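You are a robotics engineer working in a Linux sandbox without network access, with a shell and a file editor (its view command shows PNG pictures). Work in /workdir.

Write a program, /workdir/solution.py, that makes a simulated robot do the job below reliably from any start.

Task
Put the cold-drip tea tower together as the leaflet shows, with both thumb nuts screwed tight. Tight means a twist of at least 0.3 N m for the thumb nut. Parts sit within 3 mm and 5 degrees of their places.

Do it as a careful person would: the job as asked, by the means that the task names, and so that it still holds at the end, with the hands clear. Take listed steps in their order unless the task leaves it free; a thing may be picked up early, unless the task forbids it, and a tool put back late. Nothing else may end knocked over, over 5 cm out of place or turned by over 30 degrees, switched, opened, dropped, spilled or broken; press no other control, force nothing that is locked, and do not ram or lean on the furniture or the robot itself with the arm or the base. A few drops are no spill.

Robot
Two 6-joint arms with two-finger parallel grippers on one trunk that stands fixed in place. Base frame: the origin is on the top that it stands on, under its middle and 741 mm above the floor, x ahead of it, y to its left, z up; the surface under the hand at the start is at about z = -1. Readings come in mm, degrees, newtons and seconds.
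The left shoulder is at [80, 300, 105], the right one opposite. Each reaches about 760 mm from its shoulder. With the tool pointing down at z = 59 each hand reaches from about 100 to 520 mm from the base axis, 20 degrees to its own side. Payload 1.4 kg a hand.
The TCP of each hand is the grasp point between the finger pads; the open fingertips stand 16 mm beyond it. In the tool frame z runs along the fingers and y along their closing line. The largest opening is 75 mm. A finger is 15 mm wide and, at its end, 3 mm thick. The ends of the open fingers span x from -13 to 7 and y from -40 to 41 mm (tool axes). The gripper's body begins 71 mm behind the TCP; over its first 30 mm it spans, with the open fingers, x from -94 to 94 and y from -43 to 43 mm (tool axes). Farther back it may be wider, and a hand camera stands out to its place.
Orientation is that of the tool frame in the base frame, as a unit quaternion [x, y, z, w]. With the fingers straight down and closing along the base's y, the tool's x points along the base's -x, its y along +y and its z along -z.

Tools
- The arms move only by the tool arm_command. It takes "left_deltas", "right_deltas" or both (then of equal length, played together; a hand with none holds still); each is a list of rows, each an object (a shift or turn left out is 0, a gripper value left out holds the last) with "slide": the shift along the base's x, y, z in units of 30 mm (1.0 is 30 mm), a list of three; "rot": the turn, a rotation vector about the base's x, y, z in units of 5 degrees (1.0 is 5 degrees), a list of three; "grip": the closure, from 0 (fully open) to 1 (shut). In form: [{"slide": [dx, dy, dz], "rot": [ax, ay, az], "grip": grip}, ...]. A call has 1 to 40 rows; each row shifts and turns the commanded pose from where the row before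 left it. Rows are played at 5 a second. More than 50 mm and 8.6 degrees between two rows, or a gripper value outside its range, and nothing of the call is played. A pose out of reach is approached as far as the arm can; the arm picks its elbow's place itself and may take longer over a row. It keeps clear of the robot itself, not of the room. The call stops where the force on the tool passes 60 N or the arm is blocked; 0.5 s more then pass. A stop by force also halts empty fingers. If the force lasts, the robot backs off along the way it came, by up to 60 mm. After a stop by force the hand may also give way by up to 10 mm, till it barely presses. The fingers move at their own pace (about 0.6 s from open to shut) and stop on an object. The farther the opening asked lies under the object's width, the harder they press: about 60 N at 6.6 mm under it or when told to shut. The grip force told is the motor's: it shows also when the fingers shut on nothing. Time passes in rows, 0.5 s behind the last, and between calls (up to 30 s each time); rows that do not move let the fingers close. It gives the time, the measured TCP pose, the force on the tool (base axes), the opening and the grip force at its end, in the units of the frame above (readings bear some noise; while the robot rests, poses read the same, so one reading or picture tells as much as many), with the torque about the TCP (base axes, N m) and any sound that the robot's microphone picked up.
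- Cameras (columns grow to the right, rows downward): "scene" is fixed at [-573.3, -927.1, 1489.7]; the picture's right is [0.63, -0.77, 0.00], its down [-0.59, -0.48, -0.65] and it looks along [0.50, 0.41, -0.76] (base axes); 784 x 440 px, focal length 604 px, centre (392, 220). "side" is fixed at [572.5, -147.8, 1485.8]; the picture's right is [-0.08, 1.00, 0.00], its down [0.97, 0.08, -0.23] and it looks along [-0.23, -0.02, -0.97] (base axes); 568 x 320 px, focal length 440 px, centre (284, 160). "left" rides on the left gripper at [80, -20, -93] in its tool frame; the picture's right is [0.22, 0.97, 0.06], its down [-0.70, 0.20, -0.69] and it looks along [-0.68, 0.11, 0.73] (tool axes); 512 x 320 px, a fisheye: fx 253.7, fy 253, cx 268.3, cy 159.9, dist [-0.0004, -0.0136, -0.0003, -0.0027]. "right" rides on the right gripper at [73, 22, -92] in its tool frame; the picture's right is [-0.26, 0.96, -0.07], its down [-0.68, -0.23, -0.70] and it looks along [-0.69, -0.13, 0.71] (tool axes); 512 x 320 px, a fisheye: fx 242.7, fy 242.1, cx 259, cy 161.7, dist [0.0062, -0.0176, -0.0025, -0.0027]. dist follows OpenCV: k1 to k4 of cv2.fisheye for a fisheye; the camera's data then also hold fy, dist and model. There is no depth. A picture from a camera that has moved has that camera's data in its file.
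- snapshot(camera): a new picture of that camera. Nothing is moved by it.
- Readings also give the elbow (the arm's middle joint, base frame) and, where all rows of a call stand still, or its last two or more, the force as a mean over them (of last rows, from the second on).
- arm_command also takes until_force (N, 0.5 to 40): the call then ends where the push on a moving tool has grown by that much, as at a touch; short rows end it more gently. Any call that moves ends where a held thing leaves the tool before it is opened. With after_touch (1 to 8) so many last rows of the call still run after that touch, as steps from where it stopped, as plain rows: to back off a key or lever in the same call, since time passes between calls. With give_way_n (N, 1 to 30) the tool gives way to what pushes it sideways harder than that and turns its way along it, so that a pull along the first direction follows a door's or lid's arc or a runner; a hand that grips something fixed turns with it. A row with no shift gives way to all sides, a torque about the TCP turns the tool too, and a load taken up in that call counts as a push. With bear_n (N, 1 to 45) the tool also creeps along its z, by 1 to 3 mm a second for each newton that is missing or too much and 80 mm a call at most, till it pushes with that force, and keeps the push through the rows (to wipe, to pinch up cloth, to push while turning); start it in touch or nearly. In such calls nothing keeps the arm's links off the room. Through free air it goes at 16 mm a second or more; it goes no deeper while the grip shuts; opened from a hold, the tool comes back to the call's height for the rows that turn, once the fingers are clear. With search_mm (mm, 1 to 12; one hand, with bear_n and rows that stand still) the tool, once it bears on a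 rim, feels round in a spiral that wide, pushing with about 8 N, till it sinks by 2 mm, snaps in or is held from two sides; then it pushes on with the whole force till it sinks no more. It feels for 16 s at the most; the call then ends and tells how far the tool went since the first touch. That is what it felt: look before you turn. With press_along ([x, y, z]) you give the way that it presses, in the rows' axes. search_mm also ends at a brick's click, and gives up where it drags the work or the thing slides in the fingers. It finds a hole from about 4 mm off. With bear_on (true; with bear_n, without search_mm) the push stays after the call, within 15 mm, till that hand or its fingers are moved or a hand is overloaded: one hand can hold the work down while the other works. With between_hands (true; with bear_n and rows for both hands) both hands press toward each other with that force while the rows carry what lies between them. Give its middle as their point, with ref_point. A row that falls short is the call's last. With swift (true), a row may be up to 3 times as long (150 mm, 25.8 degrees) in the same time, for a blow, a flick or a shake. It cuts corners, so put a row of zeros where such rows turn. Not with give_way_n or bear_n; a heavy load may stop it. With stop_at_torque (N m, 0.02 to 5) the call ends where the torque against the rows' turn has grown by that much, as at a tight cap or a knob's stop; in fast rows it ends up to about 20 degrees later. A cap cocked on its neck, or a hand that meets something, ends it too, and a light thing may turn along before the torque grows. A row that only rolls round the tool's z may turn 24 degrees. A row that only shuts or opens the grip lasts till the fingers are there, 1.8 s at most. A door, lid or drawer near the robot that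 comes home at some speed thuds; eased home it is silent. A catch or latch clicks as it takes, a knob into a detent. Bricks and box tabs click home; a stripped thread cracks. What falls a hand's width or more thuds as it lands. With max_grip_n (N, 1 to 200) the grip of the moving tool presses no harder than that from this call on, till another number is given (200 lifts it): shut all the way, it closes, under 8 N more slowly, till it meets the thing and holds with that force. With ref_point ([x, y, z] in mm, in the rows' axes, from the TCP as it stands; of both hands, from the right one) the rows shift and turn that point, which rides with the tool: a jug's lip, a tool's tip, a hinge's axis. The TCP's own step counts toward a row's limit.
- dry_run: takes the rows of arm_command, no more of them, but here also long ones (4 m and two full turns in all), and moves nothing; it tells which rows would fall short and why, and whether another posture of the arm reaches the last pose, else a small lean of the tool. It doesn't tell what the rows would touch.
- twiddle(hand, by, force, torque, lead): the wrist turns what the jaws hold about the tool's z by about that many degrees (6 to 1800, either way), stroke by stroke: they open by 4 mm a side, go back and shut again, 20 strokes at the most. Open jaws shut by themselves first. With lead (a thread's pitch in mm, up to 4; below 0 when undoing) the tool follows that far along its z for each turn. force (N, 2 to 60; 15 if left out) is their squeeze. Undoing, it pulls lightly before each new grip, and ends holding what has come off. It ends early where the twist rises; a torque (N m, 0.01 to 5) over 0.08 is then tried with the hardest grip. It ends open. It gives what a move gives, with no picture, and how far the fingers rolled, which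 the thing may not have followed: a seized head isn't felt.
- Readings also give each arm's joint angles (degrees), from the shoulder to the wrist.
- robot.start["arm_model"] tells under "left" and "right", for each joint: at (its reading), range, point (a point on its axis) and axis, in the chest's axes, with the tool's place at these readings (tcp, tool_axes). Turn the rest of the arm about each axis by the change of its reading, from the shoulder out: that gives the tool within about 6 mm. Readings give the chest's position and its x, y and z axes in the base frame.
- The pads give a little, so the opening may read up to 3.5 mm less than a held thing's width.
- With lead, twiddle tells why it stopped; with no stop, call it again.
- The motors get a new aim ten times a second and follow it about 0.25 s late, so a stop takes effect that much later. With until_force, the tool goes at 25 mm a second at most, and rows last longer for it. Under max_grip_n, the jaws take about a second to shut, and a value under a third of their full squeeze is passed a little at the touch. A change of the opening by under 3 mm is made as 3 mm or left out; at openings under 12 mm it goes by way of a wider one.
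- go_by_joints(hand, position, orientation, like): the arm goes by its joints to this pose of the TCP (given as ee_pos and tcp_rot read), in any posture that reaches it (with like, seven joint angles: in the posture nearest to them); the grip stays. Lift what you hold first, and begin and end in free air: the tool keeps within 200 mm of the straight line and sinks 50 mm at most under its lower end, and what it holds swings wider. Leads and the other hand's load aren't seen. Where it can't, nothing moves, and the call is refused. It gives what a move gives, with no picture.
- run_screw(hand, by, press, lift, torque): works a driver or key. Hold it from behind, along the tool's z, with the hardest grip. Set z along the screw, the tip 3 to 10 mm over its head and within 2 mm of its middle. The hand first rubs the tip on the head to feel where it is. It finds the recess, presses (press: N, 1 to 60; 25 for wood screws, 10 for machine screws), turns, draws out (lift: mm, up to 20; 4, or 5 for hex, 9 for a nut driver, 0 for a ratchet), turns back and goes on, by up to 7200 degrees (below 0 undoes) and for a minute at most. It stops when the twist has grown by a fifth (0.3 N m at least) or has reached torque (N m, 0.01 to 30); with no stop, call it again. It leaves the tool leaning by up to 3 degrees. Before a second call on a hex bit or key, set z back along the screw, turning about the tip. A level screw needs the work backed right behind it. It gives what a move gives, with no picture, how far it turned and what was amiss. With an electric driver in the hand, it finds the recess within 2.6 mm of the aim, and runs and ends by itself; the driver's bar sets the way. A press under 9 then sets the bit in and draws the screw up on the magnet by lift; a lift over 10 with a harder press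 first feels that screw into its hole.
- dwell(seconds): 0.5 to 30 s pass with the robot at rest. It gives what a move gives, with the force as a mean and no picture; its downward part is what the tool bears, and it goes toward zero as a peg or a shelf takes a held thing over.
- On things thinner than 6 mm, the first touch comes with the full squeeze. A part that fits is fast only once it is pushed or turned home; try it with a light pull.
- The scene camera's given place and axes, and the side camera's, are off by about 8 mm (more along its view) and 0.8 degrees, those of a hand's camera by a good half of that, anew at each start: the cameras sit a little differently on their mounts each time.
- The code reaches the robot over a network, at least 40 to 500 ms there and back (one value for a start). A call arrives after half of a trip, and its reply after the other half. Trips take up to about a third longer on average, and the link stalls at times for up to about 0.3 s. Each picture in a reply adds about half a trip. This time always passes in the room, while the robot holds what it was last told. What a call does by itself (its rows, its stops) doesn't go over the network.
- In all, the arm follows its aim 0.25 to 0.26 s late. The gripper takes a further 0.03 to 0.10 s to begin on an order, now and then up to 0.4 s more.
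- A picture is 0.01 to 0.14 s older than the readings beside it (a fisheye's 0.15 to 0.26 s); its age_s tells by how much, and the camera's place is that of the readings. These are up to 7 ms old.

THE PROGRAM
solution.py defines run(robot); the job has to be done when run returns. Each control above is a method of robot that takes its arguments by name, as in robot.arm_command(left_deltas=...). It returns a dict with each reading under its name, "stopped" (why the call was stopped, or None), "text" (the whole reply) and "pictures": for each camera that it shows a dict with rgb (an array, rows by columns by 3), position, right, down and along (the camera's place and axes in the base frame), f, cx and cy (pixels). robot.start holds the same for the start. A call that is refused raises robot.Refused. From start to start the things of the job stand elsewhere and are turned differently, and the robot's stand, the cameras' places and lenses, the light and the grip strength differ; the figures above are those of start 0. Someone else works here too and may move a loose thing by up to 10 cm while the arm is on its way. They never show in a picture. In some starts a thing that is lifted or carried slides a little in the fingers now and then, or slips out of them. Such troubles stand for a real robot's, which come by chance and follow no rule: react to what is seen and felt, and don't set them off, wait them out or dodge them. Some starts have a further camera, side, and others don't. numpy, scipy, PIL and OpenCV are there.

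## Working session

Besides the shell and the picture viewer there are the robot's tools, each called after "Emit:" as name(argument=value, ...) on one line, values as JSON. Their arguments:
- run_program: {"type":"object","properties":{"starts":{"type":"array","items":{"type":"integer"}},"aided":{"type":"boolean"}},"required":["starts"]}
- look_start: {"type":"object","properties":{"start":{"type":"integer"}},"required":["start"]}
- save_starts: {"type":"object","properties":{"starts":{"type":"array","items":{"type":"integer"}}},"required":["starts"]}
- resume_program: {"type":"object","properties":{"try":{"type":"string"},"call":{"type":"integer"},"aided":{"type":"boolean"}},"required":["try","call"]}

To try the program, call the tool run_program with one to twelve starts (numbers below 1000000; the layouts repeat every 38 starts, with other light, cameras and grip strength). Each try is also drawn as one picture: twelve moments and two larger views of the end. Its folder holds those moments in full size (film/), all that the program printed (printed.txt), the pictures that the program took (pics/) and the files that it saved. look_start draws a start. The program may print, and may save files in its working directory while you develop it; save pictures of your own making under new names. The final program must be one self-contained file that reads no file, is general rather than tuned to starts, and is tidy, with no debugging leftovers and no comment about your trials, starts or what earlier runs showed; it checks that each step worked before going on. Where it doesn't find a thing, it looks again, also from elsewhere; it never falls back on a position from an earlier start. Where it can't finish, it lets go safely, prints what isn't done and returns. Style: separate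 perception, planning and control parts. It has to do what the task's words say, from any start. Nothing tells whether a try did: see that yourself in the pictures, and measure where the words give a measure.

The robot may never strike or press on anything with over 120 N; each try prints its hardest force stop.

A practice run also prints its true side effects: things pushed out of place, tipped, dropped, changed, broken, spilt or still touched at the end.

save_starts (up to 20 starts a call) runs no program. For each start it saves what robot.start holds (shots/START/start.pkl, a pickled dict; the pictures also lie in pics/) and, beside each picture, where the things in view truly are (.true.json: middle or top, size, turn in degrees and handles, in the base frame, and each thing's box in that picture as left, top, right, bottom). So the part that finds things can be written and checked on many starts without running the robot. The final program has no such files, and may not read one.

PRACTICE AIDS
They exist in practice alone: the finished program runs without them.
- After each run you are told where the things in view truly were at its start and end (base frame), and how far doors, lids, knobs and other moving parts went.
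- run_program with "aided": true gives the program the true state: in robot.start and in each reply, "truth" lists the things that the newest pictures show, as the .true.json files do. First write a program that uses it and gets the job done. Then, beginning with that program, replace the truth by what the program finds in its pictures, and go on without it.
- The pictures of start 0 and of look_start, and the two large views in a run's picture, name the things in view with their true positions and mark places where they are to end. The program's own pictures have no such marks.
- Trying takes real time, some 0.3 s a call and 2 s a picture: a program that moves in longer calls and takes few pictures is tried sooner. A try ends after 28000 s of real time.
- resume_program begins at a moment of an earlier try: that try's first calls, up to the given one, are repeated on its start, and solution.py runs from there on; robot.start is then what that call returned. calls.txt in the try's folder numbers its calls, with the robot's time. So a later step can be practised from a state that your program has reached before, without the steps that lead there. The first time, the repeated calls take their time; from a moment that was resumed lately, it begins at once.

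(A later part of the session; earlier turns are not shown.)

```bash
cd /workdir && cat src/c_kit.py src/e_belief.py
```

```text
# =============================================================================
# Models of the kit (nominal size; one common scale is measured at each run)
# =============================================================================

WOOD, BRASS, STEEL, MARBLE, GLASS, RING, RUBBER, CREASE = range(8)
SPACING, WIRE = 2.0, 2.4


def arc(radius, start=0.0, end=360.0, centre=(0, 0)):
    """Rows of x, y and outward normal along an arc; a radius below 0 makes a hole."""
    count = max(int(abs(radius) * (end - start) * DEG / SPACING), int((end - start) / 18))
    angle = (start + (np.arange(count) + 0.5) / count * (end - start)) * DEG
    out = np.c_[np.cos(angle), np.sin(angle)]
    return np.c_[centre + abs(radius) * out, np.sign(radius) * out]


def line(start, end):
    """Rows of x, y and outward normal along a side that runs anticlockwise."""
    start, end = np.array(start, float), np.array(end, float)
    count = max(2, int(norm(end - start) / SPACING))
    along = unit(end - start)
    return np.c_[start + np.outer((np.arange(count) + 0.5) / count, end - start),
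                 np.tile([along[1], -along[0]], (count, 1))]


def mirrored(*quarter):
    quarter = np.concatenate(quarter)
    return np.concatenate([quarter * [x, y, x, y] for x in (1, -1) for y in (1, -1)])


def box_faces(low, high):
    """Half spaces (normal, offset) of a box."""
    return np.c_[np.r_[np.eye(3), -np.eye(3)], np.r_[high, np.negative(low)]]


class Shape:
    """The edges that a part shows in pictures and the solids with which it hides others.

    The origin is the middle of the part's foot and z is up.
    """

    def __init__(self, radius, height):
        self.radius, self.height = radius, height
        self.edges = np.zeros((0, 14))  # point, tangent, two face normals, stuff, sharp
        self.flanks = np.zeros((0, 7))  # centre, radius, slope (r, z), stuff
        self.drums, self.blocks = [], []
        self.tubes, self.slabs = [], []

    def tube(self, radius, low, high, bore=-99, x=0):
        self.tubes.append((x, bore, radius, low, high))
        return self

    def slab(self, length, width, low, high):
        self.slabs.append((length, width, low, high))
        return self

    def distance(self, points):
        """How far points are from the tubes and slabs that the part fills."""
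        x, y, z = points.T
        parts = [(corner_distance(np.abs(x) - length, np.abs(y) - width), low, high)
                 for length, width, low, high in self.slabs]
        for centre, bore, radius, low, high in self.tubes:
            out = np.hypot(x - centre, y)
            parts.append((np.maximum(out - radius, bore - out), low, high))
        return np.min([corner_distance(side, np.maximum(low - z, z - high)) for side, low, high in parts], 0)

    def body(self):
        """Spheres that stand in for the part while it is carried."""
        points, chosen = self.edges[:, :3], [0]
        apart = norm(points - points[0])
        while apart.max() > 11:
            chosen.append(apart.argmax())
            apart = np.minimum(apart, norm(points - points[chosen[-1]]))
        cores = [beads((x, 0, low + radius), (x, 0, high - radius), radius, 4)
                 for x, _, radius, low, high in self.tubes if high - low > 1.9 * radius]
        return np.concatenate([np.c_[points[chosen], np.full(len(chosen), 1.0)]] + cores)

    def hulls(self):
        """The corners of convex bodies that together cover the part."""
        rims = [(arc(radius + 2, centre=(x, 0))[::2, :2], low, high) for x, _, radius, low, high in self.tubes]
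        rims += [(mirrored([[length, width, 0, 0]])[:, :2], low, high) for length, width, low, high in self.slabs]
        return [np.c_[np.r_[rim, rim], np.repeat([low, high], len(rim))] for rim, low, high in rims]

    def edge(self, contour, z, below, above, stuff, sharp=True):
        """A level edge between two faces whose normals are given as (outward, up)."""
        one = np.ones((len(contour), 1))
        out = contour[:, 2:]
        rows = np.c_[contour[:, :2], z * one, -out[:, 1], out[:, 0], 0 * one, out * below[0],
                     below[1] * one, out * above[0], above[1] * one, stuff * one, sharp * one]
        self.edges = np.r_[self.edges, rows]
        return self

    def ring(self, radius, z, stuff=RING):
        return self.edge(arc(radius), z, (0, -1), (0, 1), stuff)

    def plate(self, contour, low, high, stuff):
        self.edge(contour, low, (0, -1), (1, 0), stuff)
        return self.edge(contour, high, (1, 0), (0, 1), stuff)

    def mouth(self, radius, z, facing=1, centre=(0, 0)):
        return self.edge(arc(-radius, centre=centre), z, (0, facing), (0, facing), CREASE)

    def flank(self, start, end, stuff, centre=(0, 0)):
        """The side of a cone between two profile points (radius, z)."""
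        radius, z = line(start, end).T[:2]
        slope = unit(np.subtract(end, start))
        self.flanks = np.r_[self.flanks, [(*centre, h, r, *slope, stuff) for r, h in zip(radius, z)]]
        return self

    def lathe(self, profile, stuff, sharp=(), centre=(0, 0)):
        """An opaque turned body; sharp lists the profile points that show as creases."""
        profile = np.array(profile, float)
        normals = unit(np.diff(profile, axis=0))[:, ::-1] * [1, -1]
        for i, (radius, z) in enumerate(profile[1:-1], 1):
            self.edge(arc(radius, centre=centre), z, normals[i - 1], normals[i], stuff, i in sharp)
        for start, end in zip(profile, profile[1:]):
            if end[1] > start[1] and min(start[0], end[0]) > 0:
                self.flank(start, end, stuff, centre)
                self.drums.append((*centre, min(start[0], end[0]), start[1], end[1]))
        return self

    def outline(self, eye):
        """Points, tangents, outward normals and stuffs of the edges turned to the eye."""
        e = self.edges
        sight = unit(eye - e[:, :3])
        a, b = (sight * e[:, 6:9]).sum(1), (sight * e[:, 9:12]).sum(1)
        border, crease = a * b < 0, (a > 0) & (b > 0) & (e[:, 13] > 0)
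        level = np.c_[e[:, :6], np.abs(b)[:, None] * e[:, 6:9] + np.abs(a)[:, None] * e[:, 9:12],
                      np.where(border, e[:, 12], CREASE)]
        f = np.r_[self.flanks, self.flanks]
        sight = eye - f[:, :3]
        cosine = (f[:, 3] + f[:, 4] / f[:, 5] * sight[:, 2]) / (norm(sight[:, :2]) + 1e-9)
        angle = (np.arctan2(sight[:, 1], sight[:, 0])
                 + np.repeat([1, -1], len(self.flanks)) * np.arccos(np.clip(cosine, -1, 1)))
        out = np.c_[np.cos(angle), np.sin(angle), 0 * angle]
        sides = np.c_[f[:, :3] + f[:, 3:4] * out, f[:, 4:5] * out + f[:, 5:6] * EZ,
                      f[:, 5:6] * out - f[:, 4:5] * EZ, f[:, 6]]
        rows = np.r_[level, sides][np.r_[border | crease, np.abs(cosine) < 0.95]]
        return rows[:, :3], rows[:, 3:6], rows[:, 6:9], rows[:, 9].astype(int)

    def hides(self, eye, points, swell):
        """Which points lie behind this part when its solids are swollen by that much."""
        rays = points - eye
        hidden = np.zeros(len(points), bool)
        for faces in self.blocks:
            enter, leave = ray_span(eye, rays, faces + [0, 0, 0, swell])
            hidden |= enter < leave
        for x, y, radius, low, high in self.drums:
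            slab = np.array([[0, 0, 1, high + swell], [0, 0, -1, swell - low]])
            enter, leave = ray_span(eye, rays, slab)
            offset, square = eye[:2] - (x, y), norm(rays[:, :2]) ** 2 + 1e-9
            middle = -(rays[:, :2] @ offset) / square
            half = np.sqrt(np.maximum(middle ** 2 - (offset @ offset - (radius + swell) ** 2) / square, 0))
            hidden |= np.maximum(enter, middle - half) < np.minimum(leave, middle + half)
        return hidden


def ray_span(eye, rays, faces):
    """The shares of each ray at which it enters and leaves a convex body."""
    rate = rays @ faces[:, :3].T + 1e-9
    share = (faces[:, 3] - faces[:, :3] @ eye) / rate
    return np.where(rate < 0, share, 0).max(1).clip(0), np.where(rate > 0, share, 1).min(1).clip(None, 1)


ROD_X, ROD_RADIUS, ROD_TOP, PITCH = 75.0, 4.0, 238.0, 1.25
SLAB_TOP, RECESS_FLOOR, POST_TOP = 22.0, 16.0, 118.0
SHELF_THICKNESS, SLEEVE_LENGTH, BEAKER_FOOT = 12.0, 82.0, 16.0


def base_shape():
    shape = Shape(120, ROD_TOP)
    slab = mirrored(line((104.8, 0), (104.8, 50.8)), arc(9, 0, 90, (95.8, 50.8)),
                    line((95.8, 59.8), (0, 59.8)))
    shape.plate(slab, -0.2, SLAB_TOP - 0.15, MARBLE).mouth(30.2, SLAB_TOP - 0.2)
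    shape.blocks += [box_faces((-105, -52, 0), (105, 52, SLAB_TOP)),
                     box_faces((-97, -60, 0), (97, 60, SLAB_TOP))]
    post = [(12, SLAB_TOP), (9, SLAB_TOP), (9, POST_TOP), (0, POST_TOP)]
    rod = [(ROD_RADIUS, POST_TOP), (ROD_RADIUS, ROD_TOP - 1.5), (2.8, ROD_TOP), (0, ROD_TOP)]
    for centre in ((-ROD_X, 0), (ROD_X, 0)):
        shape.lathe(post, BRASS, (1,), centre).lathe(rod, STEEL, (), centre)
        shape.tube(9, 0, POST_TOP, x=centre[0]).tube(ROD_RADIUS, 0, ROD_TOP, x=centre[0])
    return shape.slab(105, 60, 0, SLAB_TOP)


def shelf_shape():
    top = SHELF_THICKNESS - 0.1
    shape = Shape(93, SHELF_THICKNESS)
    shape.plate(mirrored(line((91.8, 0), (91.8, 6.8)), arc(10, 0, 90, (81.8, 6.8)),
                         line((81.8, 16.8), (34, 16.8)), arc(36.7, 29, 90)), 0, top, WOOD)
    for radius, x in ((4.8, -ROD_X), (16.9, 0), (4.8, ROD_X)):
        shape.mouth(radius, top, 1, (x, 0)).mouth(radius, 0.1, -1, (x, 0))
    shape.blocks += [box_faces((-92, -8, 0), (92, 8, top)), box_faces((-83, -17, 0), (83, 17, top))]
    shape.drums += [(x, y, 10, 0, top) for x in (-81.8, 81.8) for y in (-6.8, 6.8)]
    shape.drums.append((0, 0, 36.7, 0, top))
    for x in (-82, -68, -54, -40, 40, 54, 68, 82):
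        shape.tube(17 if abs(x) > 80 else 18, 0, top, x=x)
    return shape.tube(36.7, 0, top, bore=17)


def beaker_shape(radius, height):
    foot = [(0, 0), (14.4, 0), (15.9, 3), (15.8, BEAKER_FOOT), (0, BEAKER_FOOT)]
    shape = Shape(radius, height).lathe(foot, BRASS, (3,))
    shape.ring(radius - 0.3, BEAKER_FOOT + 2.7).ring(radius - 1.1, height + 0.1)
    shape.tube(radius, 0, BEAKER_FOOT + 3).tube(radius, BEAKER_FOOT, height + 1, bore=radius - 2.5)
    return shape.flank((radius, BEAKER_FOOT + 6), (radius, height - 4), GLASS)


def carafe_shape():
    shape = Shape(28.5, 88).ring(20.2, 88.1).ring(27.9, 1.7, GLASS)
    shape.tube(28.5, 0, 57).tube(24, 57, 64).tube(20.5, 64, 89)
    return shape.flank((28.5, 5), (28.5, 48), GLASS).flank((28, 52), (18.7, 70), GLASS)


def press_shape():
    shape = Shape(20.3, 66).lathe([(0, 0), (19.2, 0), (20.2, 1.2), (20.2, 5.3), (0, 5.3)], STEEL, (3,))
    shape.lathe([(2.5, 5.3), (2.5, 50)], STEEL).tube(20.2, 0, 5.3).tube(2.5, 0, 50).tube(7, 50, 66)
    return shape.lathe([(0, 50), (7, 50), (7, 64.7), (5.5, 66.1), (0, 66.1)], WOOD)


def lid_shape():
    shape = Shape(29, 31).lathe([(0, 0), (23, 0), (25, 7)], WOOD).tube(29, 0, 15).tube(8, 15, 31)
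    shape.lathe([(0, 7), (29, 7), (29, 15), (0, 15)], WOOD, (2,))
    return shape.lathe([(10, 15), (8, 15), (8, 30), (7, 31), (0, 31)], BRASS, (1,))


def sleeve_shape():
    top = SLEEVE_LENGTH
    shape = Shape(9, top).lathe([(0, 0), (9, 0), (9, top), (0, top)], BRASS)
    return shape.mouth(4.5, top).mouth(4.5, 0, -1).tube(9, 0, top)


def nut_shape():
    shape = Shape(14, 23).lathe([(0, 0), (8.9, 0), (8.9, 5)], BRASS).tube(14, 0, 23)
    shape.lathe([(0, 5), (13.8, 5), (13.8, 16), (0, 16)], BRASS, (2,))
    return shape.lathe([(11.3, 16), (9, 20.3), (4.7, 22.3), (0, 23)], BRASS)


def board_shape():
    outline = mirrored(line((59.8, 0), (59.8, 24.7)), line((59.8, 24.7), (0, 24.7)))
    shape = Shape(65, 28).plate(outline, -0.2, 9.7, WOOD)
    shape.blocks.append(box_faces((-60, -25, 0), (60, 25, 10)))
    return shape.slab(60, 25, 0, 10).slab(55, 5, 0, 28)


SHAPES = {"base": base_shape(), "shelf": shelf_shape(), "board": board_shape(),
          "carafe": carafe_shape(), "short beaker": beaker_shape(25, 66),
          "tall beaker": beaker_shape(29, 94), "press": press_shape(), "lid": lid_shape(),
          "sleeve": sleeve_shape(), "nut": nut_shape()}
# The share of each kind's edges that a picture shows clearly; glass and polished metal show fewer.
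CLARITY = {"base": 0.85, "shelf": 0.87, "board": 0.82, "carafe": 0.62, "short beaker": 0.65,
           "tall beaker": 0.68, "press": 0.75, "lid": 0.72, "sleeve": 0.75, "nut": 0.72}


# =============================================================================
# Perception: one joint estimate of the arms' errors and the parts' poses
# =============================================================================

TABLE = "table"
KIT = ["base", "shelf", "shelf", "board", "sleeve", "sleeve", "lid", "tall beaker", "short beaker",
       "press", "carafe", "nut", "nut"]


class Part:
    """A part of the kit.  Once located, it rides on a carrier: the table, a hand or the base."""

    def __init__(self, kind, first):
        self.kind, self.shape, self.slot = kind, SHAPES[kind], slice(first, first + 6)
        self.carrier, self.local, self.misses = None, pose(), 0

    @property
    def located(self):
        return self.carrier.located if isinstance(self.carrier, Part) else self.carrier is not None


def on_table(shift, yaw=0.0):
    """The spread of a pose that can only slide and spin."""
    return np.array([shift, shift, 0.05, 0.02 * DEG, 0.02 * DEG, yaw])


class Belief:
    """A Gaussian over the errors of both arms, the kit's scale, the table's height and the parts."""

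    ARMS = {"left": slice(0, 30), "right": slice(30, 60)}
    SCALE, LEVEL = 60, 61
    SPREAD = np.r_[ArmModel.SPREAD, ArmModel.SPREAD, 0.05, 7.0, np.zeros(6 * len(KIT))]

    def __init__(self, start):
        self.models = {hand: ArmModel(hand, start) for hand in HANDS}
        self.kit = [Part(kind, self.LEVEL + 1 + 6 * i) for i, kind in enumerate(KIT)]
        self.base = self.kit[0]
        self.state = np.r_[ArmModel.USUAL, ArmModel.USUAL, 1.0, -3.0, np.zeros(6 * len(KIT))]
        self.covariance = np.diag(self.SPREAD ** 2)

    def variant(self, state, covariance=None):
        """This belief with another state; a stack of states gives stacks of poses."""
        other = copy.copy(self)
        other.state = state
        other.covariance = self.covariance if covariance is None else covariance
        return other

    def adopt(self, other):
        self.state, self.covariance = other.state, other.covariance

    def saved(self):
        """A record of all that is believed, to go back to if a guess fails."""
        return self.state.copy(), self.covariance.copy(), [(part.carrier, part.local) for part in self.kit]

    def restore(self, record):
        self.state, self.covariance = record[0].copy(), record[1].copy()
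        for part, placing in zip(self.kit, record[2]):
            part.carrier, part.local = placing

    @property
    def parts(self):
        return [part for part in self.kit if part.located]

    @property
    def scale(self):
        return self.state[..., self.SCALE]

    @property
    def level(self):
        return self.state[..., self.LEVEL]

    def errors(self, hand):
        return self.state[..., self.ARMS[hand]]

    def links(self, hand, q):
        return self.models[hand].true_frames(q, self.errors(hand))

    def tool(self, hand, q):
        return self.links(hand, q)[-1]

    def mount(self, hand):
        return self.models[hand].mount(self.errors(hand))

    def joints_for(self, hand, tool):
        return self.models[hand].joints_for(tool, self.errors(hand))

    def local(self, part):
        return nudged(part.local, self.state[..., part.slot])

    def carrier_frame(self, carrier, joints):
        if carrier == TABLE:
            return pose(np.multiply.outer(self.level, EZ))
        return self.tool(carrier, joints[carrier]) if carrier in HANDS else self.frame(carrier, joints)

    def frame(self, part, joints=None):
        """A part's pose; one that is in a hand needs the arms' joints."""
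        return self.carrier_frame(part.carrier, joints) @ self.local(part)

    def put(self, part, carrier, frame, spread, joints=None):
        """Starts anew with a part's pose."""
        part.carrier, part.local = carrier, inverse(self.carrier_frame(carrier, joints)) @ frame
        part.misses = self.state[part.slot] = self.covariance[part.slot] = self.covariance[:, part.slot] = 0
        self.loosen(part, spread)

    def loosen(self, part, spread, pivot=None):
        """Allows for a part having shifted, and turned about its foot or a point of its carrier."""
        root = np.diag(spread)
        if pivot is not None:
            root[:3, 3:] = np.cross(root[3:, 3:], self.local(part)[:3, 3] - pivot).T
        self.covariance[part.slot, part.slot] += root @ root.T

    def arm_moved(self, hand, travel):
        """The error that the arm's model leaves unexplained changes with its posture."""
        drift = np.arange(len(self.state))[self.ARMS[hand]][ArmModel.DRIFT]
        kept = np.exp(-(travel + 20) / 70)
        self.state[drift] *= kept
        self.covariance[drift] *= kept
        self.covariance[:, drift] *= kept
        self.covariance[drift, drift] += (1 - kept ** 2) * ArmModel.SPREAD[ArmModel.DRIFT] ** 2
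```

```bash
cd /workdir && cat src/f_tracking.py src/g_finding.py src/h_terrain.py
```

```text
# =============================================================================
# Perception: fitting the belief to the edges in a picture
# =============================================================================

FINGERS = "fingers"
Edges = collections.namedtuple("Edges", "points tangents outward stuffs")


class Match(collections.namedtuple("Match", "share length")):
    """How well a thing's edges were found (1 is as usual), and how many pixels of them were in view."""

    @property
    def seen(self):
        return self.length > 25 and self.share > 0.56

    @property
    def missed(self):
        return self.length > 50 and self.share < 0.45

    @staticmethod
    def pooled(matches):
        length = sum(match.length for match in matches)
        return Match(sum(match.share * match.length for match in matches) / max(length, 1), length)


def polyline(corners):
    """Evenly spaced points on a line of corners, with their tangents."""
    rows = []
    for a, b in zip(corners, corners[1:]):
        count = max(int(norm(b - a) / SPACING), 1)
        rows += [(*(a + (i + 0.5) / count * (b - a)), *unit(b - a)) for i in range(count)]
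    return np.split(np.array(rows), 2, axis=1)


def past_the_hand(lens, mount, gap, points):
    """Which points, given in the camera's frame, are in the picture and not behind fingers or palm."""
    mask = np.ones(lens.size[::-1], np.uint8)
    finger = polyline(np.r_[FINGER_OUTLINE, [[1, 28, -76], [-94, 3, -62], [-94, 3, -50]], FINGER_OUTLINE[:1]])[0]
    side = max(gap / 2 + 28, 46)
    palm = polyline(np.array([[3, -side, -62], [3, side, -62], [3, side, -160], [3, -side, -160],
                              [3, -side, -62]]))[0]
    for outline in np.split(both_fingers(finger, gap), 2) + [palm]:
        cv2.fillPoly(mask, [np.int32(lens.project(apply(inverse(mount), outline)).round())], 0)
    mask = cv2.erode(mask, cv2.getStructuringElement(cv2.MORPH_ELLIPSE, (7, 7)))
    pixels = lens.project(points)
    return lens.shows(pixels) & (sample(mask, pixels) > 0)


class View:
    """A hand camera's picture together with the arms' joints and openings at that moment."""

    def __init__(self, hand, lens, joints, gaps, picture=None):
        self.hand, self.lens, self.joints, self.gaps, self.picture = hand, lens, joints, gaps, picture
        self.matches, self.table = {}, None

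    def match(self, thing):
        return self.matches.get(thing, Match(0, 0))

    def camera(self, belief):
        return belief.tool(self.hand, self.joints[self.hand]) @ belief.mount(self.hand)

    def poses(self, belief, things):
        """The poses of things in the camera's frame, each with its scale."""
        back, tool = inverse(self.camera(belief)), inverse(belief.mount(self.hand))

        def relative(thing):
            if thing == FINGERS:
                return tool, 1 + 0 * belief.scale
            if thing.carrier == self.hand:
                return tool @ belief.local(thing), belief.scale
            return back @ belief.frame(thing, self.joints), belief.scale

        return {thing: relative(thing) for thing in things}

    def unblocked(self, belief, points):
        """Which points, given in the camera's frame, are in view and not behind the robot."""
        other = other_hand(self.hand)
        links = belief.links(other, self.joints[other])
        spheres = np.r_[TRUNK_BODY, arm_body(belief.links(self.hand, self.joints[self.hand]))[:13],
                        arm_body(links), moved(links[-1], hand_body(self.gaps[other], belief.mount(other)))]
        spheres = moved(inverse(self.camera(belief)), spheres) + [0, 0, 0, 2]
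        free = past_the_hand(self.lens, belief.mount(self.hand), self.gaps[self.hand], points)
        along = unit(points[free]) @ spheres[:, :3].T
        crossed = (norm(spheres[:, :3]) ** 2 - along ** 2 < spheres[:, 3] ** 2) & (along > 0)
        free[free] = ~(crossed & (along < norm(points[free])[:, None] + spheres[:, 3] / 2)).any(1)
        return free

    def finger_edges(self):
        points, tangents = polyline(FINGER_OUTLINE[:-1])
        points, tangents = both_fingers(points, self.gaps[self.hand]), both_fingers(tangents, 0)
        return Edges(points, tangents, 0 * tangents, np.full(len(points), RUBBER))

    def edges(self, belief, things):
        """The edges of these things that should show in the picture."""
        if things == [FINGERS]:
            return {FINGERS: self.finger_edges()}
        poses = self.poses(belief, belief.parts)
        backs = {part: inverse(frame) / scale for part, (frame, scale) in poses.items()}
        outlines = [Edges(*part.shape.outline(backs[part][:3, 3])) for part in things]
        owner = np.repeat(np.arange(len(things)), [len(edges.points) for edges in outlines])
        points = np.concatenate([apply(poses[part][0], edges.points * belief.scale)
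                                 for part, edges in zip(things, outlines)])
        shown = self.unblocked(belief, points)
        for part, back in backs.items():
            own = owner == (things.index(part) if part in things else -1)
            for chosen, swell in ((shown & own, -0.4), (shown & ~own, 0.5)):
                if chosen.any():
                    shown[chosen] = ~part.shape.hides(back[:3, 3], apply(back, points[chosen]), swell)
        return {part: Edges(*(column[shown[owner == i]] for column in edges))
                for i, (part, edges) in enumerate(zip(things, outlines)) if shown[owner == i].sum() > 5}


class Trace:
    """A thing's edges in a picture, and how they move with its pose and scale."""

    def __init__(self, lens, frame, scale, edges):
        arms = edges.points @ frame[:3, :3].T
        points = frame[:3, 3] + scale * arms
        self.stuffs, self.pixels = edges.stuffs, lens.project(points)
        rate = (lens.project(points[:, None] + 0.01 * np.eye(3)) - self.pixels[:, None]).swapaxes(1, 2) * 100
        self.rates = np.concatenate([rate, np.cross(scale * arms[:, None], rate), rate @ arms[..., None]], 2)
        along = (rate @ (edges.tangents @ frame[:3, :3].T)[..., None])[..., 0]
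        self.normals = unit(along)[:, ::-1] * [1, -1]
        out = (rate @ (edges.outward @ frame[:3, :3].T)[..., None])[..., 0]
        self.normals *= np.where((self.normals * out).sum(1) < 0, -1, 1)[:, None]
        self.weights = np.minimum(norm(along), 1.5) * np.where(self.stuffs == GLASS, 0.25, 1)
        self.across = (self.normals[..., None] * self.rates).sum(1)
        self.widths = WIRE * norm(self.across[:, :3]) * (self.stuffs == RING)
        x, y = self.normals.T
        self.lines = np.c_[x * x - y * y, 2 * x * y]

    def measure(self, picture, reach):
        self.offsets, clear = picture.find_edges(self.pixels, self.normals, self.widths, reach)
        lines = sample(picture.smooth_lines(1), self.pixels + self.offsets[:, None] * self.normals)
        self.clear = clear * np.clip(2 * (unit(lines) * self.lines).sum(1) - 0.4, 0, 1)
        return self

    def match(self, clarity):
        found = self.weights * self.clear * (np.abs(self.offsets) < 1.2)
        return Match(found.sum() / self.weights.sum() / clarity, SPACING * self.weights.sum())

    def evidence(self, step, reach):
        """Normal equations for pose and scale, allowing for a common shift and swell of the edges."""
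        weights = self.weights * self.clear / (1 + ((self.offsets - self.across @ step) * 3 / reach) ** 2)
        rows = np.c_[self.across, self.offsets, self.normals, self.stuffs != CREASE]
        square = rows.T @ (rows * weights[:, None])
        bias = square[8:, 8:] + np.diag(np.array([0.12, 0.12, 0.2]) ** -2)
        square = square[:8, :8] - square[:8, 8:] @ np.linalg.solve(bias, square[8:, :8])
        return square[:7, :7], square[:7, 7]


def pose_rates(view, belief, things):
    """How each thing's pose in the camera's frame, and its scale, change with the state."""
    tiny = 1e-6
    many = belief.variant(belief.state + tiny * np.eye(len(belief.state) + 1)[:, 1:])
    rates = {}
    for thing, (frames, scales) in view.poses(many, things).items():
        spin = frames[1:, :3, :3] @ frames[0, :3, :3].T
        rates[thing] = np.c_[frames[1:, :3, 3] - frames[0, :3, 3], spin[:, [2, 0, 1], [1, 2, 0]],
                             scales[1:] - scales[0]].T / tiny
    return rates


def traces_of(view, belief, edges):
    return {thing: Trace(view.lens, *placed, edges[thing])
            for thing, placed in view.poses(belief, edges).items()}


def coarse_search(view, belief, edges, rng):
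    """The belief's variant that lays the edges best on the picture's lines, by random search."""
    traces, rates = traces_of(view, belief, edges), pose_rates(view, belief, edges)
    pixels, lines, weights = (np.concatenate([getattr(trace, name) for trace in traces.values()])
                              for name in ("pixels", "lines", "weights"))
    chosen = np.searchsorted(np.cumsum(weights), (np.arange(200) + 0.5) / 200 * weights.sum())
    pixels, lines = pixels[chosen], lines[chosen].astype(np.float32)
    motion = np.concatenate([traces[thing].rates @ rates[thing] for thing in traces])[chosen].reshape(400, -1)
    power, modes = np.linalg.eigh(motion @ belief.covariance @ motion.T)
    wide = power > 200 * 0.7 ** 2
    if power[-1] < 200 * 1.2 ** 2:
        return belief
    root, modes = np.sqrt(power[wide]), modes[:, wide]
    sweep, best = root / np.sqrt(200), np.zeros((1, len(root)))
    radius, count = 1.2 * sweep[-1], int(np.clip(200 * sweep[-1], 500, 4000))
    while radius > 0.5:
        tries = best[rng.integers(len(best), size=count)]
        tries = np.r_[best, tries + rng.normal(size=tries.shape) * np.minimum(radius / sweep, 1.2)]
        spots = pixels + ((tries * root) @ modes.T).reshape(-1, 200, 2)
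        width = int(np.clip(round(radius * 0.7), 1, 4))
        agree = (sample(view.picture.smooth_lines(width), spots) * lines).sum(2)
        merit = (agree * view.lens.shows(spots, 1)).mean(1) * (0.6 + 0.4 * width) - 0.004 * norm(tries) ** 2
        best, radius, count = tries[np.argsort(-merit)[:25]], radius * 0.65, max(count * 2 // 3, 500)
    return belief.variant(belief.state + belief.covariance @ motion.T @ modes @ (best[0] / root))


def refine(view, prior, guess, things):
    """Iterated Kalman update from a nearby guess; gives the new belief and each thing's match."""
    edges = view.edges(guess, things)
    if not edges:
        return prior, {}
    size = len(prior.state)
    for reach in (4, 2.6, 1.7):
        traces = {thing: trace.measure(view.picture, reach)
                  for thing, trace in traces_of(view, guess, edges).items()}
        rates, state = pose_rates(view, guess, edges), guess.state
        for _ in range(3):
            square, pull = np.zeros((size, size)), np.zeros(size)
            for thing, rate in rates.items():
                own_square, own_pull = traces[thing].evidence(rate @ (state - guess.state), reach)
                square, pull = square + rate.T @ own_square @ rate, pull + rate.T @ own_pull
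            covariance = np.linalg.solve(np.eye(size) + prior.covariance @ square, prior.covariance)
            state = prior.state + covariance @ (pull + square @ (guess.state - prior.state))
        guess = prior.variant(state, (covariance + covariance.T) / 2)
    return guess, {thing: trace.measure(view.picture, 2).match(0.7 if thing == FINGERS else CLARITY[thing.kind])
                   for thing, trace in traces_of(view, guess, edges).items()}


class Tracker:
    """Keeps the belief in step with the pictures."""

    CREPT = np.array([0.2, 0.05, 0.2, 0.1 * DEG, 0.4 * DEG, 0.1 * DEG])
    SLID = np.array([4, 0.5, 4, 1.5 * DEG, 6 * DEG, 1.5 * DEG])

    def __init__(self, belief):
        self.belief, self.rng = belief, np.random.default_rng(0)

    def fit(self, view, things):
        """Fits things together, and learns from those that are seen."""
        view.matches.update(dict.fromkeys(things, Match(0, 0)))
        edges = view.edges(self.belief, things) if things else {}
        if not edges:
            return
        guess = coarse_search(view, self.belief, edges, self.rng)
        guess, matches = refine(view, self.belief, guess, things)
        view.matches.update(matches)
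        seen = [thing for thing, match in matches.items() if match.seen]
        if seen and len(seen) < len(matches):
            guess, matches = refine(view, self.belief, guess, seen)
            view.matches.update(matches)
        if seen:
            self.belief.adopt(guess)

    def changes(self, view, part):
        """What may have happened to a part, the likeliest first: a shift, a spread and its pivot."""
        if part.carrier in HANDS:
            down = -self.belief.tool(part.carrier, view.joints[part.carrier])[2, :3] * [1, 0, 1]
            return [(0, self.CREPT, PAD)] + [(depth * down, self.SLID, PAD) for depth in (0, 8, 16, 24, 32)]
        if part.carrier == TABLE:
            return [(0, spread, None) for spread in (np.zeros(6), on_table(3, 2 * DEG), on_table(12, 6 * DEG))]
        return [(0, np.zeros(6), None)]

    def follow(self, view, part):
        """Fits a part with what it carries, taking a change for true only if it fits clearly better."""
        belief, best = self.belief, None
        group, before = [each for each in belief.parts if part in (each, each.carrier)], belief.saved()
        for shift, spread, pivot in self.changes(view, part):
            belief.restore(before)
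            part.local = shifted(part.local, shift)
            belief.loosen(part, spread, pivot)
            self.fit(view, group)
            match = Match.pooled([view.match(each) for each in group])
            if best is None or (match.share > max(best[0].share + 0.15, 0.7) and match.length > 80):
                best = match, belief.saved(), dict(view.matches)
            if best[0].share > 0.85 or best[0].length < 80:
                break
        belief.restore(best[1])
        view.matches = best[2]

    def update(self, view, unsure=()):
        """Fits the parts that lie about, then the tower and each held or unsure part."""
        belief = self.belief
        single = [part for part in belief.parts if part is belief.base or part.carrier in HANDS or part in unsure]
        self.fit(view, [part for part in belief.parts if part.carrier == TABLE and part not in single])
        for part in single:
            self.follow(view, part)
        for part in belief.parts:
            part.misses = 0 if view.match(part).seen else part.misses + view.match(part).missed


# =============================================================================
# Perception: finding parts on the table
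# =============================================================================

def grid(low, high, step):
    """Points (x, y, 0) in rows along x."""
    x, y = np.meshgrid(*(np.arange(a, b + step / 2, step) for a, b in zip(low, high)))
    return np.dstack([x, y, 0 * x])


CELL = 4.0
CELLS = grid((-80, -900), (800, 900), CELL)
ARM_PLATES = foot_distance(CELLS) < 0
BOARD_SPOTS = grid((-45, -9), (45, 9), 18).reshape(-1, 3) + 10 * EZ


def at_cells(image, points):
    """The values that a map of the table has under some points."""
    return sample(np.asarray(image, np.float32), (points - CELLS[0, 0])[..., :2] / CELL)


def view_quality(rays):
    """How well a spot on the table shows at the end of a ray from a camera."""
    distance = norm(rays)
    return np.minimum(300 / distance, 1.3) ** 2 * np.clip(-2 * rays[..., 2] / distance, 0, 1)


def top_view(belief, view):
    """For each cell of the table: how bare it looks, how well it is in view, and whether no part hides it."""
    camera = view.camera(belief)
    if view.table is None:
        pixels = grid((0, 0), view.lens.size, 4)[..., :2]
        rays = view.lens.rays(pixels)
        depth = (camera[2, 3] - belief.level) / np.maximum(-rays @ camera[2, :3], 0.1)
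        free = view.unblocked(belief, rays * depth[..., None])
        hand = ~past_the_hand(view.lens, belief.mount(view.hand), view.gaps[view.hand], rays)
        hand = ndimage.binary_erosion(hand & view.lens.shows(pixels), iterations=3)
        view.table = view.picture.bareness(pixels[hand], pixels[free]), np.float32(free)
    (bare, free), open_sight = view.table, np.ones_like(view.table[1])
    for part, (frame, scale) in view.poses(belief, belief.parts).items():
        for corners in (apply(frame, scale * hull) for hull in part.shape.hulls):
            if corners[:, 2].min() > 0:
                cv2.fillConvexPoly(open_sight, cv2.convexHull(np.int32(view.lens.project(corners) / 4 + 0.5)), 0)
    spots = CELLS + (belief.level + 8) * EZ
    pixels = view.lens.project(apply(inverse(camera), spots))
    shown = (sample(free, pixels / 4) > 0.99) & ~ARM_PLATES
    return sample(bare, pixels), shown * view_quality(spots - camera[:3, 3]), sample(open_sight, pixels / 4) > 0.99


def beside_parts(belief, parts, points):
    """The level distance from points on the table to the nearest of some parts that stand on it."""
    flat, best = points.reshape(-1, 3) * [1, 1, 0], np.full(points.shape[:-1], 999.0)
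    for part in parts:
        frame = belief.frame(part)
        local = apply(inverse(frame), flat + (frame[2, 3] + 4) * EZ) / belief.scale
        best = np.minimum(best, belief.scale * part.shape.distance(local).reshape(best.shape))
    return best


class Finder:
    """Looks for parts in a set of views: first as blots on the bare table, then by their edges."""

    WITHIN_REACH = (np.abs(CELLS[..., 1]) < 760) & (np.abs(CELLS[..., 0] - 370) < 370)

    def __init__(self, tracker, views):
        self.tracker, self.belief, self.views = tracker, tracker.belief, views
        looks, self.qualities, open_sight = np.swapaxes([top_view(self.belief, view) for view in views], 0, 1)
        self.cover = (self.qualities * open_sight).sum(0)
        self.bare = (looks * self.qualities * open_sight).sum(0) / (self.cover + 1e-6)
        self.apart = beside_parts(self.belief, [p for p in self.belief.parts if p.carrier == TABLE], CELLS)

    def blot_scores(self, inside, around):
        """How much the table is covered under one mask and bare under another, about each cell."""
        known, means = (self.cover > 0.08) & (self.apart > 3), []
        for mask, otherwise in ((inside, 1.3), (around, 0.5)):
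            total, share = (cv2.filter2D(np.float32(image), -1, mask / mask.sum())
                            for image in (known * self.bare, known))
            means.append((total + 0.4 * (1 - share) * otherwise) / (0.4 + 0.6 * share))
        inner, outer = means
        return np.maximum(1 - inner / (outer + 0.01), 0) ** 2 * np.minimum(outer, 1) ** 4 * (self.apart > 8)

    def peaks(self, scores, yaws, most):
        best, which = blur(np.max(scores, 0), 1.2), np.argmax(scores, 0)
        cells = np.argwhere((best == ndimage.maximum_filter(best, 13)) & (best > 0.03) & self.WITHIN_REACH)
        return [upright(CELLS[cell] + self.belief.level * EZ, yaws[which[cell]])
                for cell in sorted(map(tuple, cells), key=lambda cell: -best[cell])[:most]]

    def guesses(self, kind):
        """Poses at which a kind of part might stand."""
        shape, scale = SHAPES[kind], self.belief.scale
        window = grid((-140, -140), (140, 140), CELL) / scale
        if shape.radius > 50:
            yaws, rim = np.arange(0, 180, 4) * DEG, 14 if kind == "base" else 6
            away = [shape.distance(apply(upright(4 * EZ, -yaw), window)).T for yaw in yaws]
            return self.peaks([self.blot_scores(d <= 0, (d > rim) & (d < rim + 14)) for d in away], yaws, 6)
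        away = norm(window)
        frames = self.peaks([self.blot_scores(away < r, (away > 1.7 * r) & (away < 1.7 * r + 14))
                             for r in (12, 17, 22)], [0, 0, 0], 11)
        for board in self.belief.parts:
            if (board.kind, kind) == ("board", "sleeve"):
                frames += list(self.belief.frame(board) @ pose(BOARD_SPOTS * scale))
        return frames

    def try_at(self, part, frame):
        """Fits a part near a pose in the views that show it best, and tells how well it fits."""
        spots = frame[:3, 3] + part.shape.radius * grid((-0.6, -0.6), (0.6, 0.6), 0.3)
        quality = np.array([at_cells(each, spots).mean() for each in self.qualities])
        wide, matches = part is self.belief.base, [Match(0, 25)]
        self.belief.put(part, TABLE, frame, on_table(12 if wide else 5, 4 * DEG * (part.shape.radius > 50)))
        for i in np.argsort(-quality)[:min((quality > 0.03).sum(), 8 if wide else 3)]:
            self.belief.arm_moved(self.views[i].hand, np.inf)
            self.tracker.fit(self.views[i], [part])
            matches.append(self.views[i].match(part))
            if Match.pooled(matches[1:]).share < 0.36 and matches[-1].missed:
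                break
        return Match.pooled(matches).share

    def locate(self, parts):
        """Tries each kind at each guess, and shares out the sites so that the parts fit best."""
        record, sites, gains = self.belief.saved(), [], collections.defaultdict(float)
        for part in {part.kind: part for part in parts}.values():
            for guess in self.guesses(part.kind):
                gain = (self.try_at(part, guess) - 0.62) * (1 if part.kind in ("nut", "lid") else 2)
                frame = self.belief.frame(part)
                self.belief.restore(record)
                if gain > 0:
                    site = next((i for i, frames in enumerate(sites)
                                 if any(norm((frame - other)[:2, 3]) < 16 for other in frames.values())), len(sites))
                    sites += [{}] * (site == len(sites))
                    if gain > gains[part.kind, site]:
                        gains[part.kind, site], sites[site][part.kind] = gain, frame
        table = np.array([[gains[part.kind, site] for site in range(len(sites))] for part in parts])
        for i, site in zip(*linear_sum_assignment(table.reshape(len(parts), len(sites)), maximize=True)):
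            if table[i, site] > 0:
                self.try_at(parts[i], sites[site][parts[i].kind])


# =============================================================================
# Perception: where other things may stand
# =============================================================================

ROBOT_GROUND = (ARM_PLATES | (CELLS[..., 0] < 20) | (norm(CELLS) < 90)
                | np.any([norm(CELLS - Kinematics(hand).foot) < 115 for hand in HANDS], 0))


def depth_in(region):
    """How far each cell lies inside a region."""
    return CELL * ndimage.distance_transform_edt(region) if not region.all() else np.full(region.shape, 999.0)


class Heap:
    """A region of the table in which things may stand: up to one height at its rim, another inside."""

    SLOPE = 2.2

    def __init__(self, region, rim, top):
        region = region & ~ROBOT_GROUND
        self.side, self.rim, self.top = np.float32(depth_in(~region) - depth_in(region)), rim, top

    def distance(self, points):
        side, z = at_cells(self.side, points), points[..., 2]
        return np.max([side, (z - self.rim + self.SLOPE * side) / np.hypot(1, self.SLOPE), z - self.top], 0)


def unknown_room():
    return Heap(True, 260, 295)


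def measured_room(finder, least_radius):
    """Whatever covers the table and is neither a part nor narrower than a disc of some radius."""
    covered = ((finder.bare < 0.4) | (finder.cover < 0.05)) & (finder.apart > 12) & ~ROBOT_GROUND
    cores = depth_in(covered) > least_radius
    return Heap(covered & (depth_in(~cores) < 1.5 * least_radius), 150, 295)
```

```bash
cd /workdir && cat dev/h4.py dev/e3.py dev/mk.sh; for s in 5 9 7 12 11; do echo == $s; grep -v "^  look\|^  survey\|^    \|^  File" runs/026_start$s/notes.txt | cut -c1-160 | head -14; done
```

```text
import pickle,os,traceback
np.set_printoptions(precision=1,suppress=True,linewidth=200,floatmode='fixed')
def say(*a): open('notes.txt','a').write(' '.join(str(x) for x in a)+'\n')
_print=print
def print(*a): say('PRINT',*a); _print(*a)
class Spy:
    def __init__(s,r): s.r=r; s.start=r.start; s.Refused=r.Refused; s.log=[('start',{},r.start)]; s.last=r.start; s.truth=r.start.get('truth',[])
    def __getattr__(s,name):
        def f(**k):
            o=getattr(s.r,name)(**k); c=dict(o); c['pictures']={}; c['real']=time.time()
            if name=='snapshot':
                os.makedirs('rgb',exist_ok=True); h=k['camera']; cv2.imwrite('rgb/%04d.png'%len(s.log),o['pictures'][h]['rgb'][...,::-1]); c['pictures'][h]={**o['pictures'][h],'rgb':os.path.abspath('rgb/%04d.png'%len(s.log))}
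            s.log.append((name,k,c)); s.truth=o.get('truth',s.truth)
            if 'time' in o: s.last=o
            if o.get('stopped') or 'out of reach' in o['text'] or 'sound' in o['text'] or 'heard' in o['text']: say('  !!',len(s.log)-1,name,[l[:150] for l in o['text'].split('\n') if not l.startswith(('left_','right_','chest','time')) and 'joints allow' not in l])
            return o
        return f
def tcmp(rig,part):
    F=rig.frame(part); c=apply(F,(0,0,part.shape.height*rig.belief.scale/2)); T=[t for t in rig.robot.truth if KIND.get(t['name'])==part.kind]
    if not T: return ''
    t=min(T,key=lambda t:norm(np.array(t['centre'])-c)); return 'err%s%s'%(c-t['centre'],' tilt%s'%t['tilt'] if t.get('tilt') else '')
def placings(b): return [(p.kind,b.kit.index(p.carrier) if isinstance(p.carrier,Part) else p.carrier,p.local) for p in b.kit]
_look=Rig.look
def look(s,hand,*a,**k):
    v=_look(s,hand,*a,**k); n=len(s.robot.log)-1; b=s.belief
    s.robot.log[-1][2]['rec']=dict(hand=hand,joints=v.joints,gaps=v.gaps,state=b.state.copy(),parts=placings(b),matches=[tuple(v.match(p)) for p in b.kit]); txt=''
    for p in b.parts:
        if p.carrier in HANDS or (a and p in a[0]):
            R=inverse(s.frame(b.base))@s.frame(p) if b.base.located else pose(); m=v.match(p)
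            txt+=' | %s %d%%/%d %s lean %.1f %s'%(p.kind,100*m.share,m.length,R[:3,3]/b.scale,lean_of(R)/DEG,tcmp(s,p))
    if v.match(b.base).length: txt+=' | base %d%% %s'%(100*v.match(b.base).share,tcmp(s,b.base))
    say('  look',n,hand[0],'t%.0f gap%.1f'%(s.robot.last['time'],s.arms[hand].gap),np.array(s.arms[hand].reply[hand+'_wrist_force']),txt)
    return v
Rig.look=look
_send=Arm.send
def send(s,*a,**k):
    c=s.command; r=_send(s,*a,**k); s.robot.log[-1][2].update(cmd=c,lag=s.lag); return r
Arm.send=send
def checkpoint(rig,tag,**more):
    r=rig.robot; b=rig.belief
    d=dict(n=len(r.log)-1,state=b.state,cov=b.covariance,parts=placings(b),more=more,
           arms={h:{k:getattr(a,k) for k in('command','read_joints','slack','lag')} for h,a in rig.arms.items()},heaps={k:h.__dict__ for k,h in rig.heaps.items() if isinstance(k,str)})
    pickle.dump(d,open('ck_%s.pkl'%tag,'wb')); say('CHECKPOINT',tag,d['n'])
def restore_belief(b,d):
    for p,(k,c,l) in zip(b.kit,d['parts']): p.carrier=b.kit[c] if isinstance(c,int) else c; p.local=l
    b.state,b.covariance=d['state'],d['cov']; H={}
    for k,v in d['heaps'].items(): H[k]=Heap.__new__(Heap); H[k].__dict__.update(v)
    return H
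def resume(robot,run,tag):
    d=pickle.load(open('/workdir/runs/%s/ck_%s.pkl'%(run,tag),'rb')); L=pickle.load(open('/workdir/runs/%s/log.pkl'%run,'rb'))[:d['n']+1]
    robot.start=L[0][2]; robot.log=L; rig=Rig(robot); rig.heaps=restore_belief(rig.belief,d); rig.finger_looks=dict.fromkeys(HANDS,0)
    robot.last=[o for _,_,o in L if 'left_ee_pos' in o][-1]; robot.truth=[o.get('truth',[]) for _,_,o in L][-1]
    for h in HANDS: rig.arms[h].__dict__.update(d['arms'][h]); rig.arms[h].reply=robot.last
    return rig,d['more']
_run=run
def run(robot):
    spy=Spy(robot); t0=time.time()
    try: main(spy)
    except Exception: say(traceback.format_exc()); _print(traceback.format_exc()[-400:])
    finally:
        pickle.dump(spy.log,open('log.pkl','wb')); import resource; say('real',time.time()-t0,'MB',resource.getrusage(0).ru_maxrss//1024)
_co=Job.carry_out
def carry_out(s,step): checkpoint(s.rig,str(STEPS.index(step))); say('STEP',step.name,'t%.0f'%s.rig.robot.last['time'],'cpu%.0f'%time.process_time()); _co(s,step)
Job.carry_out=carry_out
_pk=Handler.pick
def pick(s,p): say('pick',p.hand,'tilt %.0f cost %.1f'%(-np.arcsin(p.grasp[2,0])/DEG,p.cost),'to table' if p.site.carrier==TABLE else ''); _pk(s,p)
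Handler.pick=pick
def tn(r):
    N=[t for t in r.truth if t['name']=='thumb nut' and t['centre'][2]>150]; B=[t for t in r.truth if 'base' in t['name']]
    return ' '.join('%d'%((t['yaw']-B[0]['yaw'])%360) for t in N) if B else ''
for nm in ('turn_freely','turn_with_feeling'):
    def w(s,f=getattr(Screwer,nm),nm=nm):
        n=len(s.twists); r=f(s); say('  ',nm,r,'h%.1f gap%.1f'%(s.belief.local(s.nut)[2,3]-UPPER_DECK*s.belief.scale,s.arm.gap),' '.join('%d'%(100*t) for t in s.twists[n:] or [s.arm.twist]),'|',tn(s.rig.robot)); return r
    setattr(Screwer,nm,w)
RESUME=None
def main(robot):
    if not RESUME: return _run(robot)
    rig,_=resume(robot,*RESUME); job=Job(rig); job.to_do=STEPS[int(RESUME[1]):][:NSTEPS]
    try: job.assemble()
    finally: job.wind_up()
NSTEPS=11
#!/bin/bash
cd /workdir; cat src/*.py dev/aid.py dev/h4.py dev/$1.py > solution.py; python -m py_compile solution.py
== 5
CHECKPOINT 0 43
STEP carafe t129 cpu33
pick right tilt 50 cost 1.4 
  !! 55 arm_command ['stopped in row 5 (right hand): the held thing left the tool; the commanded pose is now the measured one']
PRINT carafe: the right arm was stopped on its way: stopped in row 5 (right hand): the held thing left the tool; the commanded pose is now the measured one
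PRINT carafe: not to be seen: carafe
PRINT carafe: not to be seen: carafe
PRINT carafe: not to be seen: carafe
PRINT carafe: not to be seen: carafe
PRINT carafe: not to be seen: carafe
PRINT carafe: not to be seen: carafe
PRINT Giving up: not to be seen: carafe
PRINT Not done: carafe, lower shelf, short beaker, leaf press, first sleeve, second sleeve, upper shelf, first thumb nut, second thumb nut, tall beaker, lid
real 1069.9636340141296 MB 985
== 9
CHECKPOINT 0 45
STEP carafe t150 cpu33
pick right tilt 50 cost 1.4 
PRINT carafe: the carafe does not go in
PRINT carafe: the carafe is not where it was
PRINT carafe: not to be seen: carafe
PRINT carafe: not to be seen: carafe
pick left tilt 40 cost 1.5 
PRINT carafe: the carafe is not where it was
PRINT carafe: not to be seen: carafe
PRINT carafe: not to be seen: carafe
PRINT Giving up: not to be seen: carafe
PRINT Not done: carafe, lower shelf, short beaker, leaf press, first sleeve, second sleeve, upper shelf, first thumb nut, second thumb nut, tall beaker, lid
real 1235.0909929275513 MB 513
== 7
CHECKPOINT 0 41
STEP carafe t137 cpu32
pick right tilt 55 cost 1.3 
PRINT carafe: the carafe does not go in
pick right tilt 55 cost 1.4 
PRINT carafe: the carafe is not where it was
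pick right tilt 55 cost 1.4 
PRINT carafe: the carafe does not go in
pick right tilt 55 cost 1.4 
PRINT carafe: the carafe does not go in
PRINT carafe: there is no room to put the carafe down
PRINT carafe: there is no room to put the carafe down
PRINT carafe: there is no room to put the carafe down
PRINT Giving up: there is no room to put the carafe down
== 12
CHECKPOINT 0 41
STEP carafe t126 cpu32
pick left tilt 50 cost 1.4 
PRINT carafe: the carafe does not go in
PRINT carafe: a move is out of the left arm's reach
PRINT carafe: a move is out of the left arm's reach
PRINT carafe: a move is out of the left arm's reach
PRINT carafe: a move is out of the left arm's reach
PRINT carafe: a move is out of the left arm's reach
PRINT carafe: a move is out of the left arm's reach
PRINT Giving up: a move is out of the left arm's reach
PRINT While clearing the hands: a move is out of the left arm's reach
PRINT Not done: carafe, lower shelf, short beaker, leaf press, first sleeve, second sleeve, upper shelf, first thumb nut, second thumb nut, tall beaker, lid
real 391.7833378314972 MB 324
== 11
CHECKPOINT 0 39
STEP carafe t126 cpu32
pick left tilt 40 cost 1.3 
CHECKPOINT 1 67
STEP lower shelf t193 cpu38
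pick left tilt 35 cost 2.5 
CHECKPOINT 2 99
STEP short beaker t248 cpu41
pick left tilt 30 cost 1.2 
CHECKPOINT 3 122
STEP leaf press t288 cpu46
pick left tilt 45 cost 1.0 
PRINT leaf press: the press is not where it was
pick left tilt 50 cost 1.1 
```

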